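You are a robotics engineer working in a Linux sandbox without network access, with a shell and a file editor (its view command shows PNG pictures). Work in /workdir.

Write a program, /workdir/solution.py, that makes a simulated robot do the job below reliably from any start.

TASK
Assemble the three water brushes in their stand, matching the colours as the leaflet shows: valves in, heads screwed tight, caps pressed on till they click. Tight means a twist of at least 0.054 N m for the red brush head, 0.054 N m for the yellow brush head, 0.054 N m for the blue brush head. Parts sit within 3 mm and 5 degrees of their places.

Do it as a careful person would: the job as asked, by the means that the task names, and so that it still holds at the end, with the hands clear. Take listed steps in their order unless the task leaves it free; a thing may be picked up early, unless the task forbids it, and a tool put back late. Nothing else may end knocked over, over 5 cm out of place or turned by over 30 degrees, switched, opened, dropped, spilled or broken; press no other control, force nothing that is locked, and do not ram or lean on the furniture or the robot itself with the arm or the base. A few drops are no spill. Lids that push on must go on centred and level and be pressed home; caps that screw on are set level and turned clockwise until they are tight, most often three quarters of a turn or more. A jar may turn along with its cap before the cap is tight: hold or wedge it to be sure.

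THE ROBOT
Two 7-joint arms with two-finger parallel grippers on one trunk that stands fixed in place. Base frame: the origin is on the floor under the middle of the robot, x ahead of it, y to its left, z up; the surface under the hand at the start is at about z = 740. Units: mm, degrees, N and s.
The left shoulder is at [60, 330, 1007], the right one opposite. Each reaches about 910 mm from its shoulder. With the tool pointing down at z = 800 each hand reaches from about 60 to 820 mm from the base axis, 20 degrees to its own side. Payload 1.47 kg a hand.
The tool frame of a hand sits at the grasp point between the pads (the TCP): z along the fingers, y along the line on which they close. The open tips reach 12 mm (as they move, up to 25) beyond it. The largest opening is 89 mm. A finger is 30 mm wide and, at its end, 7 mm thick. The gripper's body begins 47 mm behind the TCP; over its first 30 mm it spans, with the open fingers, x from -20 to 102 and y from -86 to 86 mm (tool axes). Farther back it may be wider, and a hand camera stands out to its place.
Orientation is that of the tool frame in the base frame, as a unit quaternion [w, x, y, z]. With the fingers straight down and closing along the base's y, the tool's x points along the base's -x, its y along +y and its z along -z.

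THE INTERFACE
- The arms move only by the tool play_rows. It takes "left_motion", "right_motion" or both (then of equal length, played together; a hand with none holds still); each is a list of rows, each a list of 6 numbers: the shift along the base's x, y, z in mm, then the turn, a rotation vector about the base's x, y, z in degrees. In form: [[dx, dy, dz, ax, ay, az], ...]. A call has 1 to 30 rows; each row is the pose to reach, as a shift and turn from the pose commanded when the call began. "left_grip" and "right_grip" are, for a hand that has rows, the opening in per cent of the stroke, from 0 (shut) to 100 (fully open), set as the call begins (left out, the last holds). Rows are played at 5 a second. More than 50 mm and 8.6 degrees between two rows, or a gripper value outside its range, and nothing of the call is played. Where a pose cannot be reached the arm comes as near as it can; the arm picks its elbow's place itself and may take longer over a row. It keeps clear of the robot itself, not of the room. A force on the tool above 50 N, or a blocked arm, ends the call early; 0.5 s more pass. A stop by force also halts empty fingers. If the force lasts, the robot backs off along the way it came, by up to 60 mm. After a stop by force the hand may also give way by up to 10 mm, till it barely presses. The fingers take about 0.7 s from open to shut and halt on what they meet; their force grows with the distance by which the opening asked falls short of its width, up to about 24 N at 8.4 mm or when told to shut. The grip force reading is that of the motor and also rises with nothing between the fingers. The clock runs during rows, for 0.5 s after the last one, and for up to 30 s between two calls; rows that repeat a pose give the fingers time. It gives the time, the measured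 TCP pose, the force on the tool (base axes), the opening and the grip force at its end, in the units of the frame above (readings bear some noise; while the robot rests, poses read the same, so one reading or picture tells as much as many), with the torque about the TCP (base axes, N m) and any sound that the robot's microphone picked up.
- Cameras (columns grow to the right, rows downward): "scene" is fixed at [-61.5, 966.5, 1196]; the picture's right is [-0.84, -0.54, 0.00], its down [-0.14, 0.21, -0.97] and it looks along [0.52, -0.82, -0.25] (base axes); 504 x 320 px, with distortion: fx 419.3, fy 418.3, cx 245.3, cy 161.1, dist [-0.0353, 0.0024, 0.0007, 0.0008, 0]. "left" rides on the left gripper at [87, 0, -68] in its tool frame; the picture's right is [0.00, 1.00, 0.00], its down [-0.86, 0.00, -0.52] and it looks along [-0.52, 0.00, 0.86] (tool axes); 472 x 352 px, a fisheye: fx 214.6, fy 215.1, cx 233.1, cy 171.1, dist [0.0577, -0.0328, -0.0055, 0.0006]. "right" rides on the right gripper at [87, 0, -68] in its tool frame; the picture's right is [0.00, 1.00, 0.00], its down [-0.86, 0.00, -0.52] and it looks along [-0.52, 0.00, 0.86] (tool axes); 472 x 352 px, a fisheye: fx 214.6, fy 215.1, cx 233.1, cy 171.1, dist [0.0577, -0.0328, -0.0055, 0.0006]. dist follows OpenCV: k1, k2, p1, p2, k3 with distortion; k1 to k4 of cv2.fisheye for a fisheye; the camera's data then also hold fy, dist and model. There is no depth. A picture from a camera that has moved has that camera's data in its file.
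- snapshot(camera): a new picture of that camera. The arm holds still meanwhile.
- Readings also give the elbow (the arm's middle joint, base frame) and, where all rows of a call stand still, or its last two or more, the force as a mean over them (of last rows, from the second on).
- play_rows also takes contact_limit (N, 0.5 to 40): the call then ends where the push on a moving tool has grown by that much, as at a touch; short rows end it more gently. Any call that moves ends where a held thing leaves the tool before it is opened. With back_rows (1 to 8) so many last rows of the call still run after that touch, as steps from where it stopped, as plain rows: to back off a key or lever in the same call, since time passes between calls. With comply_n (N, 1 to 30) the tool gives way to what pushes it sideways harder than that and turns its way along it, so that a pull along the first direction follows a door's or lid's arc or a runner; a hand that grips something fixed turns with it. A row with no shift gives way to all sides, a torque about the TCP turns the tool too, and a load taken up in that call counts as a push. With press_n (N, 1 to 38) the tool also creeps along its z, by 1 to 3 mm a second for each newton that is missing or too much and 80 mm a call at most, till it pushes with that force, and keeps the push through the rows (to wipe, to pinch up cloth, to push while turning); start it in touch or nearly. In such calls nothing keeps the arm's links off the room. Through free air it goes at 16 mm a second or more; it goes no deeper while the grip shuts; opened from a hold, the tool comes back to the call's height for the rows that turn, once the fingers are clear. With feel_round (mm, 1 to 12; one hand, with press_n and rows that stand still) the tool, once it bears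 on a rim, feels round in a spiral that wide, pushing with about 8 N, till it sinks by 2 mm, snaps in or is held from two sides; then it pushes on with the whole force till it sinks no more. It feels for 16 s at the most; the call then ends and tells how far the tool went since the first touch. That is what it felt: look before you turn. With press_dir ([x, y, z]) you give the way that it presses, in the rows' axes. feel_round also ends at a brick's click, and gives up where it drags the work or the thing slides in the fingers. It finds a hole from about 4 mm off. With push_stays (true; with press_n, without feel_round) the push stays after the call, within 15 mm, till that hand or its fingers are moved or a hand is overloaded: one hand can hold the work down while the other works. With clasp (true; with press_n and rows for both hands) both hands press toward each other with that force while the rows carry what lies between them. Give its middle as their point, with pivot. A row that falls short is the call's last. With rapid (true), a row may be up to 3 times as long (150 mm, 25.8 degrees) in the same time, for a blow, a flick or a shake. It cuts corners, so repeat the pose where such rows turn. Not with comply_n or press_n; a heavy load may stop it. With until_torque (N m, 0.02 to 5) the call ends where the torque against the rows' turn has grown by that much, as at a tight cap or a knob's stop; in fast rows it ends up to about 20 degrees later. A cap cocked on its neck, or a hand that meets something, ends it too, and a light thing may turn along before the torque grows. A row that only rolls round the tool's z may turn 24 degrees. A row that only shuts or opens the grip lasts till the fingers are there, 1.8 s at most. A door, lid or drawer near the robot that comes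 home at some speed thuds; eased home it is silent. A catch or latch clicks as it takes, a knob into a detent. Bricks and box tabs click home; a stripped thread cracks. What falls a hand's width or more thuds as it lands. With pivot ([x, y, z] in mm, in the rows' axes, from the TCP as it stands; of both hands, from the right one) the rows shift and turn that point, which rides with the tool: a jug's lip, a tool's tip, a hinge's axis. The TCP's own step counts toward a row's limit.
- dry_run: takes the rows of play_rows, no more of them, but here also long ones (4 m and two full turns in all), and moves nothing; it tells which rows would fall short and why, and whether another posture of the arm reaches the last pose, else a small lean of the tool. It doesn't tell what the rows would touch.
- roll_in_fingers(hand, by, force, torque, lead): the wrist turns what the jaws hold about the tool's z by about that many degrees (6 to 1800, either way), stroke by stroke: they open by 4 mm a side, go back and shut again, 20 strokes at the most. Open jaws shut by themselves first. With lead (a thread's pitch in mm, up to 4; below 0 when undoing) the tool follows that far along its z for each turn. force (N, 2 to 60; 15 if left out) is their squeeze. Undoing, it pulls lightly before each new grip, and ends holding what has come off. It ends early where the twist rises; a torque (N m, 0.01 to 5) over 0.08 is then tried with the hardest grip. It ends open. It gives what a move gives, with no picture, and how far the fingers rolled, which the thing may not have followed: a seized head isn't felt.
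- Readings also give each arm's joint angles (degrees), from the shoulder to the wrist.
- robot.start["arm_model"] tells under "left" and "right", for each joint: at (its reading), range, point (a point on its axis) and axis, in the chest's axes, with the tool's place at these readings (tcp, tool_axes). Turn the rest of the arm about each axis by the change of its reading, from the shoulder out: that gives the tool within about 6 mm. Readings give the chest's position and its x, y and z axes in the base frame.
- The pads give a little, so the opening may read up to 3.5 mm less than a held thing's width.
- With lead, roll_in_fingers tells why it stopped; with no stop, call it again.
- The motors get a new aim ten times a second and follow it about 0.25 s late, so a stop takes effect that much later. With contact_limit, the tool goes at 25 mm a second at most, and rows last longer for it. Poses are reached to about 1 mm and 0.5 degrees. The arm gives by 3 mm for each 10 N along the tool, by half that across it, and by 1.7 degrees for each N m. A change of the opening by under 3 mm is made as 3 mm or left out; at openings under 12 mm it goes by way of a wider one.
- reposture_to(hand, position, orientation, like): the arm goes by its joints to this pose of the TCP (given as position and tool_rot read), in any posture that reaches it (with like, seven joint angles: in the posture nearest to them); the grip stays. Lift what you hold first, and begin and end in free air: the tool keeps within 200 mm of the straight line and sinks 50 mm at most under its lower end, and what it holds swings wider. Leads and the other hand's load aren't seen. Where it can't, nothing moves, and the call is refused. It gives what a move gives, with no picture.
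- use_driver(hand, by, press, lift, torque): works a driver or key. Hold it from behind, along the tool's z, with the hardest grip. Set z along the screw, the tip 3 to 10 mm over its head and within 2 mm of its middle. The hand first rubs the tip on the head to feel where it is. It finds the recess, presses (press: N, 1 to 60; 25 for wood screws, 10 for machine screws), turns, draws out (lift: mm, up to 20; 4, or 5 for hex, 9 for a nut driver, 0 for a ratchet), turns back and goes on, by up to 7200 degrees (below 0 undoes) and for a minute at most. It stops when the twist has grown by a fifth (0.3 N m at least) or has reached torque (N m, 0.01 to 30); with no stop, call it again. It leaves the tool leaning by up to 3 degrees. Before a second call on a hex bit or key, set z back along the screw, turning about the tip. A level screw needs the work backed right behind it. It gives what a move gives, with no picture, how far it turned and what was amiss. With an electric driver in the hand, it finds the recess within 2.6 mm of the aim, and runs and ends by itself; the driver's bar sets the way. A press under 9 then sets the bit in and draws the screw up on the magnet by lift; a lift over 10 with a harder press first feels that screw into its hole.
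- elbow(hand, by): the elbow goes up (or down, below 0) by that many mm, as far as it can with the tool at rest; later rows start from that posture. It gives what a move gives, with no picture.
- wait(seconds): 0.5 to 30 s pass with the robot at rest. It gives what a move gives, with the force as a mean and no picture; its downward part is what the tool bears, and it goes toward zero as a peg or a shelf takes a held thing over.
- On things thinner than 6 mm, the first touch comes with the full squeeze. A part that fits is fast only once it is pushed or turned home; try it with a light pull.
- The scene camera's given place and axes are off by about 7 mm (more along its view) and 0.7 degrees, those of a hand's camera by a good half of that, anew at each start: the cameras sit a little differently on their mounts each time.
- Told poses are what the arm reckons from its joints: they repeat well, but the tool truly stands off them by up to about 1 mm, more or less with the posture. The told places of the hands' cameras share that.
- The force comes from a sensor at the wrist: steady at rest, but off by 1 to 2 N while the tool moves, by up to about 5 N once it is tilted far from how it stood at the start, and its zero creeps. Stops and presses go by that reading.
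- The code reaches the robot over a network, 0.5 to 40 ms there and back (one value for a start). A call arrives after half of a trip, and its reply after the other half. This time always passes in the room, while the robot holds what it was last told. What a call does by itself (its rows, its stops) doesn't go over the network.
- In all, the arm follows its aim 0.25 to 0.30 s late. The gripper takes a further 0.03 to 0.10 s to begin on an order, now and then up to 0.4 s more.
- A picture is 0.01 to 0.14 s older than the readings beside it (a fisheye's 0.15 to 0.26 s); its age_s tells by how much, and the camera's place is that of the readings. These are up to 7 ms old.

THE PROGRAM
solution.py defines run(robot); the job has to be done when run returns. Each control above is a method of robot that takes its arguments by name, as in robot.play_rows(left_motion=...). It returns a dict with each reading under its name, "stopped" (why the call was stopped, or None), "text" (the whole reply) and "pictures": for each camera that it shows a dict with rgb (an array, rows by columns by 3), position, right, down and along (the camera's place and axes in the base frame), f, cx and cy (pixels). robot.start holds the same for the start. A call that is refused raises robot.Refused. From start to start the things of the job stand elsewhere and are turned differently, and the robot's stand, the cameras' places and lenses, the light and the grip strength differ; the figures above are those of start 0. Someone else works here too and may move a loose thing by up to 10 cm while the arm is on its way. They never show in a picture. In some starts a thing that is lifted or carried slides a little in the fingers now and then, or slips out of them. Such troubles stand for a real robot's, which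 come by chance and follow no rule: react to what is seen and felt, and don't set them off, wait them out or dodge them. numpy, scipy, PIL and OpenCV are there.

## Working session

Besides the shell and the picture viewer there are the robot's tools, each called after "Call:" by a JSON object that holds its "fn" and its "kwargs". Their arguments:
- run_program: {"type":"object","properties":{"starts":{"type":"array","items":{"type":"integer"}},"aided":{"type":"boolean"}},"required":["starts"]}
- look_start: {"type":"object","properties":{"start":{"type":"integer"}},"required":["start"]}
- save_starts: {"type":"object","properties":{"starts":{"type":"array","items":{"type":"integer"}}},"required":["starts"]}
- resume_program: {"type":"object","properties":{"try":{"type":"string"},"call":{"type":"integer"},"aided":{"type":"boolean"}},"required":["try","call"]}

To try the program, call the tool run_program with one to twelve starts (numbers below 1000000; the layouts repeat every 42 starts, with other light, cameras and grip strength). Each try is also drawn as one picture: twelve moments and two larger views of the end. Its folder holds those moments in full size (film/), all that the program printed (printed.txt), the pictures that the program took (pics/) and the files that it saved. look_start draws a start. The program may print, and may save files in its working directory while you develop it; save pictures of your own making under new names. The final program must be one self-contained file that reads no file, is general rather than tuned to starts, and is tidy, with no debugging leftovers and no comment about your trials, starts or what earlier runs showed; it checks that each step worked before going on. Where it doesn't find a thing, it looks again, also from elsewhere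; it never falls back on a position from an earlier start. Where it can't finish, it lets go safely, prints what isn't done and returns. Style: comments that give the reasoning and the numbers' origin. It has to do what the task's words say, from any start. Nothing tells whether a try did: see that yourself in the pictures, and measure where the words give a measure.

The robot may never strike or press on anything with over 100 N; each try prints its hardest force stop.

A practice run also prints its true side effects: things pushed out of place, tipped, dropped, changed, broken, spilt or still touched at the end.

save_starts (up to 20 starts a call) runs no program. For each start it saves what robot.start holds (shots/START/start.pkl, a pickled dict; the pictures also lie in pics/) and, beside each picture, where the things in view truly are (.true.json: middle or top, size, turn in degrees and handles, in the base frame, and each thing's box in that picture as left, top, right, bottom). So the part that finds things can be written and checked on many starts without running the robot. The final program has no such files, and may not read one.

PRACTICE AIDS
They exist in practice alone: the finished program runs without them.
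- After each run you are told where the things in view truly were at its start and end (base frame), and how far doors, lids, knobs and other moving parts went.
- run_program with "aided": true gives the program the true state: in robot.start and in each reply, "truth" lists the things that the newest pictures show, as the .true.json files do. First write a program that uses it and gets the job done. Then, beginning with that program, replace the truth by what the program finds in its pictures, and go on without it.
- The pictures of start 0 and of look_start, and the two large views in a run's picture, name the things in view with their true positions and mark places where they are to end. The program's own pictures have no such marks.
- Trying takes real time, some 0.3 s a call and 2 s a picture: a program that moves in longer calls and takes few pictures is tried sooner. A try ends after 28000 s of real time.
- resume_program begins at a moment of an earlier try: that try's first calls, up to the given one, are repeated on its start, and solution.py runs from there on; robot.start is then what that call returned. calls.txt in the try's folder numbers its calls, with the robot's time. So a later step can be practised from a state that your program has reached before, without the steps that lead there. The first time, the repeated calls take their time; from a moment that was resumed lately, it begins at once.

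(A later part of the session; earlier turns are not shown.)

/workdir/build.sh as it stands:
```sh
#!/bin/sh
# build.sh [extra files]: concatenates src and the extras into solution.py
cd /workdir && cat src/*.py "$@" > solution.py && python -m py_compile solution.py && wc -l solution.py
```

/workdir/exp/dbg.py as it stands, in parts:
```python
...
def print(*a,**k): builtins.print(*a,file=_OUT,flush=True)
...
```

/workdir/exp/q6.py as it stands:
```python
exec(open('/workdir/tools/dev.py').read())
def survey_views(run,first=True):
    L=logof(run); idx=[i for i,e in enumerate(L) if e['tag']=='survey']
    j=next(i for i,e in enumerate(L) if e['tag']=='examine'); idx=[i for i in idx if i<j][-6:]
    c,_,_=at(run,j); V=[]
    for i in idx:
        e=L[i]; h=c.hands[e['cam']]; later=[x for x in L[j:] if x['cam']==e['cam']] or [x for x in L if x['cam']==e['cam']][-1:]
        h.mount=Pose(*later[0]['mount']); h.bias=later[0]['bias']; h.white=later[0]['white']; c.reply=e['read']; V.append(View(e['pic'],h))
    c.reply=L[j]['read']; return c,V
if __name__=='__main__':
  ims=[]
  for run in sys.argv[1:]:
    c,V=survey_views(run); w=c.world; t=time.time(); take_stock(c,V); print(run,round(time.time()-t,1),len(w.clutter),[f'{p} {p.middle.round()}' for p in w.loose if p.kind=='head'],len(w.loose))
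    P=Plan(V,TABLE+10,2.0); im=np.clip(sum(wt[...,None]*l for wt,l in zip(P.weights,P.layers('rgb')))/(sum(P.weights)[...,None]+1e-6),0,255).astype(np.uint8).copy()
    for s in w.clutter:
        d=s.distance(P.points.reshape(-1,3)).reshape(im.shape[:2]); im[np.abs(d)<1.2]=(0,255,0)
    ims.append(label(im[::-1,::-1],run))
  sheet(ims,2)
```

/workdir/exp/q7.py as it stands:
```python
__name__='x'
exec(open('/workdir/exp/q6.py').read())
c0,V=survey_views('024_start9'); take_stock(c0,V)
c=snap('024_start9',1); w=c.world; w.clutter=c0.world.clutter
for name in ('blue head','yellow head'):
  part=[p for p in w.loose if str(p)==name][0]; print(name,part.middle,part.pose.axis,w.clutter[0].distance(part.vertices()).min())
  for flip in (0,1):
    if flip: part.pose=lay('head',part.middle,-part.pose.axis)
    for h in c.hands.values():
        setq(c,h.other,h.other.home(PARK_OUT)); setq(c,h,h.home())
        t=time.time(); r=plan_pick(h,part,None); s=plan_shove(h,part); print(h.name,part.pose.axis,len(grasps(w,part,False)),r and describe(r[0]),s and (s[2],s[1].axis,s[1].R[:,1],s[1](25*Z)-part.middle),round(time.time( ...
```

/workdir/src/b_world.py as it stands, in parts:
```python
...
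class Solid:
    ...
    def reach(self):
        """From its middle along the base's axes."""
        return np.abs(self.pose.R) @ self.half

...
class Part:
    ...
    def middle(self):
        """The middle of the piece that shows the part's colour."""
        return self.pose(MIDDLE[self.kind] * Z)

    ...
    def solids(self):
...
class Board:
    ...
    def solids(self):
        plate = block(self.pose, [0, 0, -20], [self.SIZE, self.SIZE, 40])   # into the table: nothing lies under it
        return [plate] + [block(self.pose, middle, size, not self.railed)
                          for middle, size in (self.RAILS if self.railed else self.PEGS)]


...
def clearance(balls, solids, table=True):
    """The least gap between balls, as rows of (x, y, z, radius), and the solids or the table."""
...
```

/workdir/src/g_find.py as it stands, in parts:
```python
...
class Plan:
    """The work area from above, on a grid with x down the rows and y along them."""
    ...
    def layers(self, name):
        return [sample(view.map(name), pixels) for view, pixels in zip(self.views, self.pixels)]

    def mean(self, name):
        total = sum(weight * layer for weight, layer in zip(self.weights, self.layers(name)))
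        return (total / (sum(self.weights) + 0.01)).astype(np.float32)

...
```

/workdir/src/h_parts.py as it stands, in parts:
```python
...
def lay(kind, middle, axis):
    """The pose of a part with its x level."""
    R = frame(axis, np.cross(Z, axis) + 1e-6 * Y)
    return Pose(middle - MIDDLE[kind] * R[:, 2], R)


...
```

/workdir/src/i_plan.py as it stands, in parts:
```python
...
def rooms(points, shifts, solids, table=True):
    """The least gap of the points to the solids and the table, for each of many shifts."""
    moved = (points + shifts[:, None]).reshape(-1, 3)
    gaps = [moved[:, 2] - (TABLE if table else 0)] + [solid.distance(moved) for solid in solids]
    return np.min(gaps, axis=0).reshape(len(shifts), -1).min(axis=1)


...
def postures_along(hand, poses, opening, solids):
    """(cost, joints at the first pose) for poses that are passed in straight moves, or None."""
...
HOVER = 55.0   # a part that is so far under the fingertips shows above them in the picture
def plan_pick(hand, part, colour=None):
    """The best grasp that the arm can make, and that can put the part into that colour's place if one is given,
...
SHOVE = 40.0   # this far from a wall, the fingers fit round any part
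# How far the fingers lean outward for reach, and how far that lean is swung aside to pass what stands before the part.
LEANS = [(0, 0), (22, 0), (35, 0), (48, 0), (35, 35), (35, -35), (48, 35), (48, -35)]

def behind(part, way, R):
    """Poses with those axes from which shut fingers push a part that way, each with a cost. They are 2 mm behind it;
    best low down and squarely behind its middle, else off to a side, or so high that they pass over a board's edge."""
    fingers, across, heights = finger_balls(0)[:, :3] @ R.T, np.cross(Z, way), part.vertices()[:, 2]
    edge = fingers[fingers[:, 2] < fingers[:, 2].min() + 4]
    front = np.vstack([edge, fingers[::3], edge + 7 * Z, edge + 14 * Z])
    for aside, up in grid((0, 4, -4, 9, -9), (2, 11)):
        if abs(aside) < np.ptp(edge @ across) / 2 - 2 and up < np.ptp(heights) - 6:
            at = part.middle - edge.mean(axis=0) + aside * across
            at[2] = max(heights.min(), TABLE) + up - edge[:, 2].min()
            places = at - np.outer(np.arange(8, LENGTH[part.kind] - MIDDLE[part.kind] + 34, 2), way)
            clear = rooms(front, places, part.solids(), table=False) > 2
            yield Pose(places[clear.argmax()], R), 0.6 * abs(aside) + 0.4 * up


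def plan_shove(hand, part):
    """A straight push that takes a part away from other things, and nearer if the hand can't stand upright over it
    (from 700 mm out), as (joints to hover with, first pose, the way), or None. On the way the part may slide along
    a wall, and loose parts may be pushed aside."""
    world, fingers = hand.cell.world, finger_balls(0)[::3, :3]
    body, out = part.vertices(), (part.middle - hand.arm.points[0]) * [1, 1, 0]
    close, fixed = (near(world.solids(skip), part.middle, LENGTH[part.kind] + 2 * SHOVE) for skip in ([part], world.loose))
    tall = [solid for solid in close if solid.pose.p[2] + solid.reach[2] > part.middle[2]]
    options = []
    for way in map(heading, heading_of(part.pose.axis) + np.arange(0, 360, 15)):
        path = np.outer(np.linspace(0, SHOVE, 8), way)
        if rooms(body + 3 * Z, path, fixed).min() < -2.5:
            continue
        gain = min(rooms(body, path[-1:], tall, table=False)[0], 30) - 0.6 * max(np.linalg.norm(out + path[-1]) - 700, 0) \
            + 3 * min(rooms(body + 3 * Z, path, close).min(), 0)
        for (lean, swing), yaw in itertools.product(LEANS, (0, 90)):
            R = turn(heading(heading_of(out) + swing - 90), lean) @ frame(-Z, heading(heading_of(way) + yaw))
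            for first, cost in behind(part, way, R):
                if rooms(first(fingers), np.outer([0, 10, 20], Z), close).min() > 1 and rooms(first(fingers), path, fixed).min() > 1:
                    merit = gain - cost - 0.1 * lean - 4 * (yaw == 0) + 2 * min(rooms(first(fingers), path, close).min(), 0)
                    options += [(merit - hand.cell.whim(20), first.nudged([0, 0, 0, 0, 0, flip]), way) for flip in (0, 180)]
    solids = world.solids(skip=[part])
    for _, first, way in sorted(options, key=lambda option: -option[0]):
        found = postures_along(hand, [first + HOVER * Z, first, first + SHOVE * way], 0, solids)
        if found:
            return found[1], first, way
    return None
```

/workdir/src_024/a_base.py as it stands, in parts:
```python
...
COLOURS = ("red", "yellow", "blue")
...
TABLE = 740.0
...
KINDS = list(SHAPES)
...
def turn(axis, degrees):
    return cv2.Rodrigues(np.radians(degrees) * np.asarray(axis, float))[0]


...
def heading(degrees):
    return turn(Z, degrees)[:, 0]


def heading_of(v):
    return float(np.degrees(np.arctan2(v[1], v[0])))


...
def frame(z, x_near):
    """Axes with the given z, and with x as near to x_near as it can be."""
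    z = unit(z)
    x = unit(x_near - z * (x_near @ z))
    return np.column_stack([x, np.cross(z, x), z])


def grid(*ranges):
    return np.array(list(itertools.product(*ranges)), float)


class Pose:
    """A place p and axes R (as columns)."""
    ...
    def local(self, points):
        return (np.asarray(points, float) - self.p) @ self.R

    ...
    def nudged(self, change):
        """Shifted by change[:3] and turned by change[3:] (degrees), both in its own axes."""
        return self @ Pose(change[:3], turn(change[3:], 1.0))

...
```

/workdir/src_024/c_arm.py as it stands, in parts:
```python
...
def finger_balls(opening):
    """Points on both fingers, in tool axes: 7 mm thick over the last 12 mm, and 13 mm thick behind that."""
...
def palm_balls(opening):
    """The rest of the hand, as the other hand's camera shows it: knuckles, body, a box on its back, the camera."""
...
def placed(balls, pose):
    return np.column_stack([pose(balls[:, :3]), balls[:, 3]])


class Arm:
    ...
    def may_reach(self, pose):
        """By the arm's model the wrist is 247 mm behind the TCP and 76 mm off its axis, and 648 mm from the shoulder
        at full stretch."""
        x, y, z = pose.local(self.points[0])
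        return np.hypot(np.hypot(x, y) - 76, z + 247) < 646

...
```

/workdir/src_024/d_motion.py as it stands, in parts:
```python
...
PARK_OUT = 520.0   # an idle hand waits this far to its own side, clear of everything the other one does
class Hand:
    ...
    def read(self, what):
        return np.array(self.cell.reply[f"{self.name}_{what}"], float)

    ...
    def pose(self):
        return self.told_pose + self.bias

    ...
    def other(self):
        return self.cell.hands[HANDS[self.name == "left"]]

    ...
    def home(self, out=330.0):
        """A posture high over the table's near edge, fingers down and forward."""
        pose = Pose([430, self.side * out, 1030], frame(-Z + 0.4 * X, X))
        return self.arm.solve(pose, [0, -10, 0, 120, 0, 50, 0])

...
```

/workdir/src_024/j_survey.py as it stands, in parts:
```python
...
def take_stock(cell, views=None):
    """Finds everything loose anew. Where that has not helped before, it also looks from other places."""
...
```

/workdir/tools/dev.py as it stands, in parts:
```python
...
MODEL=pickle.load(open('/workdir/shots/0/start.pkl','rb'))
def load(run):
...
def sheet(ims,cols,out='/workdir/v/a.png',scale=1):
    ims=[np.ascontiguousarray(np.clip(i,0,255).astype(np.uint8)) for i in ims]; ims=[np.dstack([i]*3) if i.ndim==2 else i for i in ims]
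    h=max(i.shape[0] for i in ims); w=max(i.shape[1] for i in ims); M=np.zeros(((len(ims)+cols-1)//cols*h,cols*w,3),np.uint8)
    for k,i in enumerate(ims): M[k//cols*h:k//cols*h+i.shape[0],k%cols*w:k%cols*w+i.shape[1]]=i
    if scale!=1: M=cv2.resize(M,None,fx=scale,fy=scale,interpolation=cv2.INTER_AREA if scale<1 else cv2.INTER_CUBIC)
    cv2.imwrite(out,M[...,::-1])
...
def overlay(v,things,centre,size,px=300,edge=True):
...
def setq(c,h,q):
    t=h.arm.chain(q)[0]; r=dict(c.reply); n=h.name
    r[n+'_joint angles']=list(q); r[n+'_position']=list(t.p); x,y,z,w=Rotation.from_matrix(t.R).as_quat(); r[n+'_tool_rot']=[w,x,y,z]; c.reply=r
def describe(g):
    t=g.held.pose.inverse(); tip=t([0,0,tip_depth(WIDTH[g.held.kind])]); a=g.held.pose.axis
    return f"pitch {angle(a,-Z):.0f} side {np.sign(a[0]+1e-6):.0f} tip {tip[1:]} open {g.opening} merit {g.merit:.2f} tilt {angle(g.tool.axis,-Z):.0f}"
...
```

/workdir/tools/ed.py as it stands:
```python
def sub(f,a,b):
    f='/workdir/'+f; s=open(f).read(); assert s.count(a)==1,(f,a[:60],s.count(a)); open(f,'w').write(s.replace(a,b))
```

```bash
cd /workdir && export OMP_NUM_THREADS=1 && cat > exp/q9.py <<'E'
__name__='x'
exec(open('/workdir/exp/q6.py').read())
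import json
for s in (6,48,90):
    for f in glob.glob(f'/workdir/shots/{s}/pics/*scene.true.json'):
        d=json.load(open(f)); print(s,[(t['name'][:14],t['centre'],t.get('yaw'),t.get('tilt')) for t in (d if isinstance(d,list) else d['things']) if 'centre' in t and ('cap' in t['name'] or 'leaf' in t['name'])])
    st=pickle.load(open(f'/workdir/shots/{s}/start.pkl','rb')); print(st['chest position'],st['arm_model']['right']['point'][0])
c,V=survey_views('021_start6'); w=c.world; take_stock(c,V); print([f'{p} {p.middle.round()} {p.pose.axis}' for p in w.loose if p.kind=='cap'], w.leaflet.p,w.leaflet.R)
P=Plan(V,TABLE+10,2.0); im=np.clip(sum(wt[...,None]*l for wt,l in zip(P.weights,P.layers('rgb')))/(sum(P.weights)[...,None]+1e-6),0,255).astype(np.uint8).copy()
ims=[im[::-1,::-1]]+[overlay(v,[p for p in w.loose if p.middle[0]>850],np.array([917,-199,750.]),150,330) for v in V[3:]]
sheet(ims,2); print(MODEL['arm_model']['right'])
E
python exp/q9.py
```

```text
6 [('red brush cap', [732.0, -121.0, 759.0], -45.0, 90), ('yellow brush c', [667.0, -213.0, 759.0], -41.0, 90), ('blue brush cap', [917.0, -199.0, 750.0], 4.0, 90)]
[-0.1, 0.1, 1007.0] [60.0, -330.0, 0.0]
48 [('red brush cap', [732.0, -121.0, 759.0], -45.0, 90), ('yellow brush c', [668.0, -212.0, 759.0], -41.0, 90), ('blue brush cap', [917.0, -199.0, 750.0], 4.0, 90)]
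[-0.1, -0.1, 1006.7] [60.0, -330.0, 0.0]
90 [('red brush cap', [732.0, -121.0, 759.0], -45.0, 90), ('yellow brush c', [667.0, -213.0, 759.0], -41.0, 90), ('blue brush cap', [917.0, -199.0, 750.0], 4.0, 90)]
[-0.1, 0.0, 1007.0] [60.0, -330.0, 0.0]
['red cap [ 732. -120.  759.] [-0.7  -0.71  0.  ]', 'blue cap [ 918. -197.  748.] [ 0.11 -0.99  0.  ]', 'yellow cap [ 668. -211.  759.] [0.67 0.74 0.  ]'] [887.18  39.58 743.15] [[ 0.01  0.45 -0.89]
 [-1.    0.01 -0.  ]
 [ 0.    0.89  0.45]]
{'at': [97.81, -40.8, -57.72, 111.41, -33.57, 92.78, -134.18], 'range': [[-175.0, 175.0], [-116.0, 118.0], [-175.0, 175.0], [-3.0, 181.0], [-175.0, 175.0], [-95.0, 178.0], [-175.0, 175.0]], 'point': [[60.0, -330.0, 0.0], [60.0, -330.0, 0.0], [86.0, -519.7, 221.8], [127.1, -492.6, 240.1], [394.1, -279.5, 321.2], [394.1, -279.5, 321.2], [447.1, -225.0, 224.3]], 'axis': [[0.0, 0.0, 1.0], [-0.9907, -0.136, 0.0], [0.0889, -0.6474, 0.7569], [-0.6161, 0.5614, 0.5525], [0.6963, 0.7162, 0.0486], [-0.717, 0.6971, 0.0003], [-0.0001, 0.0003, -1.0]], 'slides': [False, False, False, False, False, False, False], 'tcp': [447.1, -224.9, 74.5], 'tool_axes': [[-1.0, 0.0002, 0.0001], [0.0002, 1.0, 0.0003], [-0.0001, 0.0003, -1.0]]}
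```

View /workdir/v/a.png

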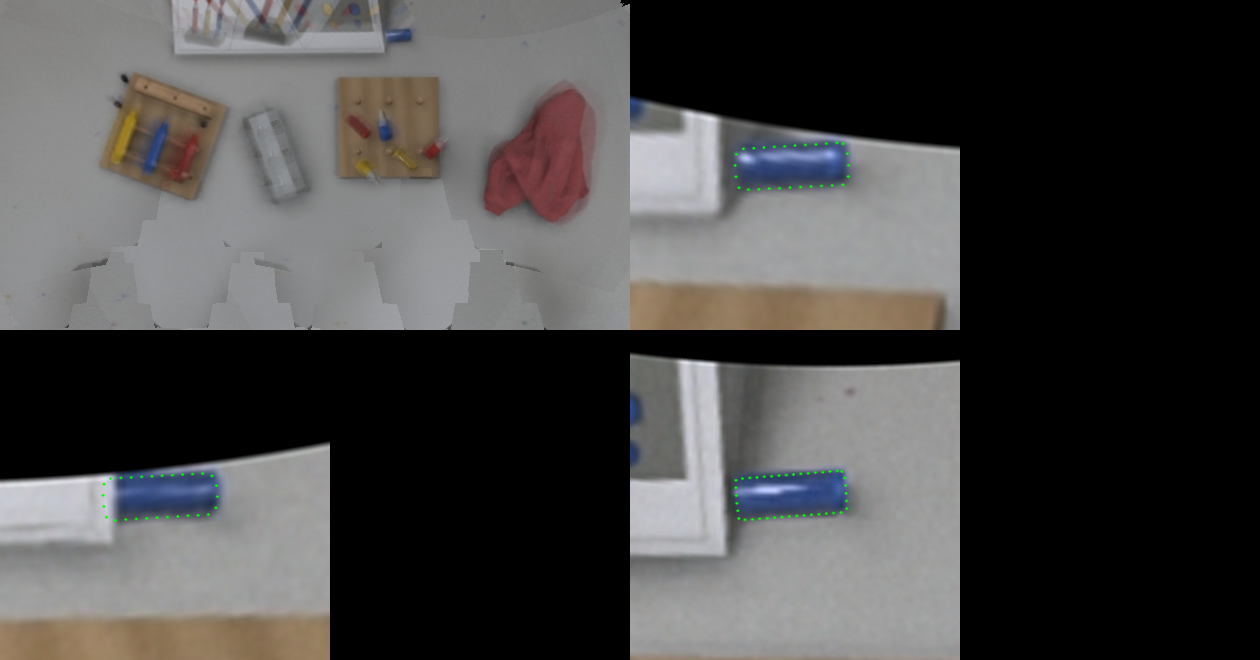

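```bash
cd /workdir && export OMP_NUM_THREADS=1 && cat > exp/q10.py <<'E'
__name__='x'
exec(open('/workdir/exp/q6.py').read())
c,V=survey_views('021_start6'); w=c.world; take_stock(c,V)
w.built={k:['barrel','valve','head'] for k in COLOURS}; w.fast={(k,cc) for cc in COLOURS for k in KINDS[:3]}
w.loose=[p for p in w.loose if str(p)=='blue cap']; part=w.loose[0]; part.pose=lay('cap',np.array([917,-199,749.6]),heading(-86))
h=c.hands['right']; setq(c,h.other,h.other.home(PARK_OUT)); setq(c,h,h.home())
pickle.dump((c.reply,),open('/tmp/r6.pkl','wb'))
out=(part.middle-h.arm.points[0])*[1,1,0]; way=heading(184)
for lean in (48,52,56,60,64):
  for yaw in (0,90):
    R=turn(heading(heading_of(out)-90),lean)@frame(-Z,heading(heading_of(way)+yaw))
    fingers=finger_balls(0)[:,:3]@R.T; edge=fingers[fingers[:,2]<fingers[:,2].min()+4]; front=np.vstack([edge,fingers,edge+7*Z])
    s=''
    for up in (2,8,11,13,15):
        at_=part.middle-edge.mean(0); at_[2]=TABLE+up-edge[:,2].min()
        places=at_-np.outer(np.arange(2,50,0.5),way); clear=rooms(front,places,part.solids(),table=False)>1.5; P=Pose(places[clear.argmax()],R)
        x,y,z=P.local(h.arm.points[0]); d=np.hypot(np.hypot(x,y)-76,z+247)
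        best=max(clearance(placed(palm_balls(0),P.nudged([0,0,0,0,0,f])),w.solids()) for f in (0,180))
        ok=[postures_along(h,[Q+HOVER*Z,Q,Q+SHOVE*way],0,w.solids([part])) for Q in (P,P.nudged([0,0,0,0,0,180]))]
        s+=f' up{up}: {d:.0f} palm {best:.0f} {[o and int(o[1][3]) for o in ok]}'
    print(lean,yaw,s)
E
python exp/q10.py
```

```text
48 0  up2: 661 palm 4 [None, None] up8: 654 palm 10 [None, None] up11: 651 palm 12 [None, None] up13: 648 palm 14 [None, None] up15: 645 palm 17 [None, 43]
48 90  up2: 667 palm 5 [None, None] up8: 659 palm 14 [None, None] up11: 654 palm 16 [None, None] up13: 653 palm 17 [None, None] up15: 650 palm 19 [None, None]
52 0  up2: 659 palm 4 [None, None] up8: 651 palm 10 [None, None] up11: 647 palm 13 [None, None] up13: 643 palm 15 [None, 47] up15: 641 palm 17 [None, 49]
52 90  up2: 665 palm 2 [None, None] up8: 656 palm 12 [None, None] up11: 652 palm 15 [None, None] up13: 649 palm 17 [None, None] up15: 647 palm 19 [None, None]
56 0  up2: 660 palm 2 [None, None] up8: 650 palm 9 [None, None] up11: 645 palm 13 [None, 47] up13: 642 palm 15 [None, 49] up15: 638 palm 18 [None, 52]
56 90  up2: 664 palm -1 [None, None] up8: 657 palm 8 [None, None] up11: 651 palm 13 [None, None] up13: 649 palm 15 [None, None] up15: 645 palm 15 [47, 47]
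60 0  up2: 661 palm 2 [None, None] up8: 650 palm 10 [None, None] up11: 644 palm 14 [None, 44] up13: 641 palm 16 [None, None] up15: 637 palm 19 [None, None]
60 90  up2: 672 palm -7 [None, None] up8: 659 palm 4 [None, None] up11: 652 palm 7 [None, None] up13: 650 palm 9 [None, None] up15: 646 palm 10 [None, None]
64 0  up2: 664 palm 1 [None, None] up8: 653 palm 8 [None, None] up11: 648 palm 11 [None, None] up13: 643 palm 13 [None, None] up15: 639 palm 15 [None, 37]
64 90  up2: 677 palm -10 [None, None] up8: 663 palm -2 [None, None] up11: 659 palm 1 [None, None] up13: 652 palm 3 [None, None] up15: 650 palm 5 [None, None]
```

```bash
cd /workdir && export OMP_NUM_THREADS=1 && cat > /tmp/e3.py <<'E'
exec(open('tools/ed.py').read())
sub('src/i_plan.py','(48, 35), (48, -35)]','(48, 35), (48, -35), (56, 0)]')
sub('src/i_plan.py','grid((0, 4, -4, 9, -9), (2, 11))','grid((0, 4, -4, 9, -9), (2, 12.5))')
sub('src/i_plan.py','''    best low down and squarely behind its middle, else off to a side, or so high that they pass over a board's edge."""''','''    best low down and squarely behind its middle, else off to a side, or so high that they pass over a board's edge
    and need less reach."""''')
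sub('src/i_plan.py','''+ 34, 2), way)''','''+ 34), way)''')
sub('src/i_plan.py','''            if rooms(first(fingers), np.outer''','''            if hand.arm.may_reach(first) and rooms(first(fingers), np.outer''') if 0 else None
sub('src/i_plan.py','''                if rooms(first(fingers), np.outer([0, 10, 20], Z), close).min() > 1 and rooms(first(fingers), path, fixed).min() > 1:''','''                if hand.arm.may_reach(first) and rooms(first(fingers), np.outer([0, 10, 20], Z), close).min() > 1 \\
                        and rooms(first(fingers), path, fixed).min() > 1:''')
E
python /tmp/e3.py; sed -i '/^out=/,$d' exp/q10.py; cat >> exp/q10.py <<'E'
for x in (917,900,877,860,846):
    part.pose=lay('cap',np.array([x,-199,749.6]),heading(-86)); t=time.time()
    r=plan_pick(h,part,None); s=plan_shove(h,part); print(x,r and describe(r[0]),s and (s[2],s[1].axis,s[1].R[:,1],s[1](25*Z)-part.middle),round(time.time()-t,1))
E
python exp/q10.py; python exp/q7.py
```

```text
917 None (array([-0.95, -0.33,  0.  ]), array([ 0.82,  0.13, -0.56]), array([ 0.25, -0.96,  0.15]), array([25.03,  7.53, 15.76])) 1.7
900 None (array([-0.83, -0.56,  0.  ]), array([ 0.73,  0.11, -0.67]), array([-0.53, -0.51, -0.67]), array([31.74,  8.77, 11.85])) 2.0
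877 pitch 90 side 1 tip [-1.58 24.5 ] open 58 merit 0.56 tilt 30 (array([-0.83, -0.56,  0.  ]), array([ 0.73,  0.12, -0.67]), array([-0.53, -0.51, -0.67]), array([37.56, 12.68,  1.31])) 2.7
860 pitch 90 side -1 tip [-1.5 30. ] open 23.0 merit 0.66 tilt 22 (array([-0.19, -0.98,  0.  ]), array([ 0.73,  0.12, -0.67]), array([-0.08, -0.96, -0.26]), array([18.35, 40.17,  4.16])) 2.1
846 pitch 90 side 1 tip [-0.83 24.5 ] open 58 merit 0.59 tilt 30 (array([ 0.07, -1.  ,  0.  ]), array([ 0.37,  0.06, -0.93]), array([ 0.08, -1.  , -0.04]), array([ 7.9 , 40.6 , -2.44])) 2.2
the fingers can't get at the blue head 843.0
blue head [769.26  -3.82 749.71] [ 0.99  0.11 -0.  ] 399.6285095214844
left [ 0.99  0.11 -0.  ] 5 None (array([-0.11,  0.99,  0.  ]), array([ 0.37, -0.64, -0.67]), array([-0.04, -0.73,  0.68]), array([ 18.73, -35.36,   0.97])) 4.8
right [ 0.99  0.11 -0.  ] 5 None (array([-0.15, -0.99,  0.  ]), array([ 0.38,  0.64, -0.67]), array([ 0.01, -0.72, -0.69]), array([14.37, 24.47, 11.27])) 4.6
left [-0.99 -0.11  0.  ] 5 None None 1.0
right [-0.99 -0.11  0.  ] 5 None None 0.9
yellow head [ 620.78 -376.33  749.63] [-0.99  0.11 -0.  ] 4.105077743530273
left [-0.99  0.11 -0.  ] 0 None None 2.7
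right [-0.99  0.11 -0.  ] 0 None (array([-0.63,  0.78,  0.  ]), array([ 0.44, -0.37, -0.82]), array([-0.49,  0.66, -0.56]), array([ 33.71, -20.88,  -2.61])) 3.8
left [ 0.99 -0.11  0.  ] 0 None None 3.0
right [ 0.99 -0.11  0.  ] 0 None (array([-0.81,  0.59,  0.  ]), array([ 0.37, -0.03, -0.93]), array([-0.75,  0.58, -0.32]), array([ 47.98, -23.92,  -3.16])) 4.0
```

```bash
cd /workdir && ./build.sh exp/dbg.py
```

```text
2314 solution.py
```

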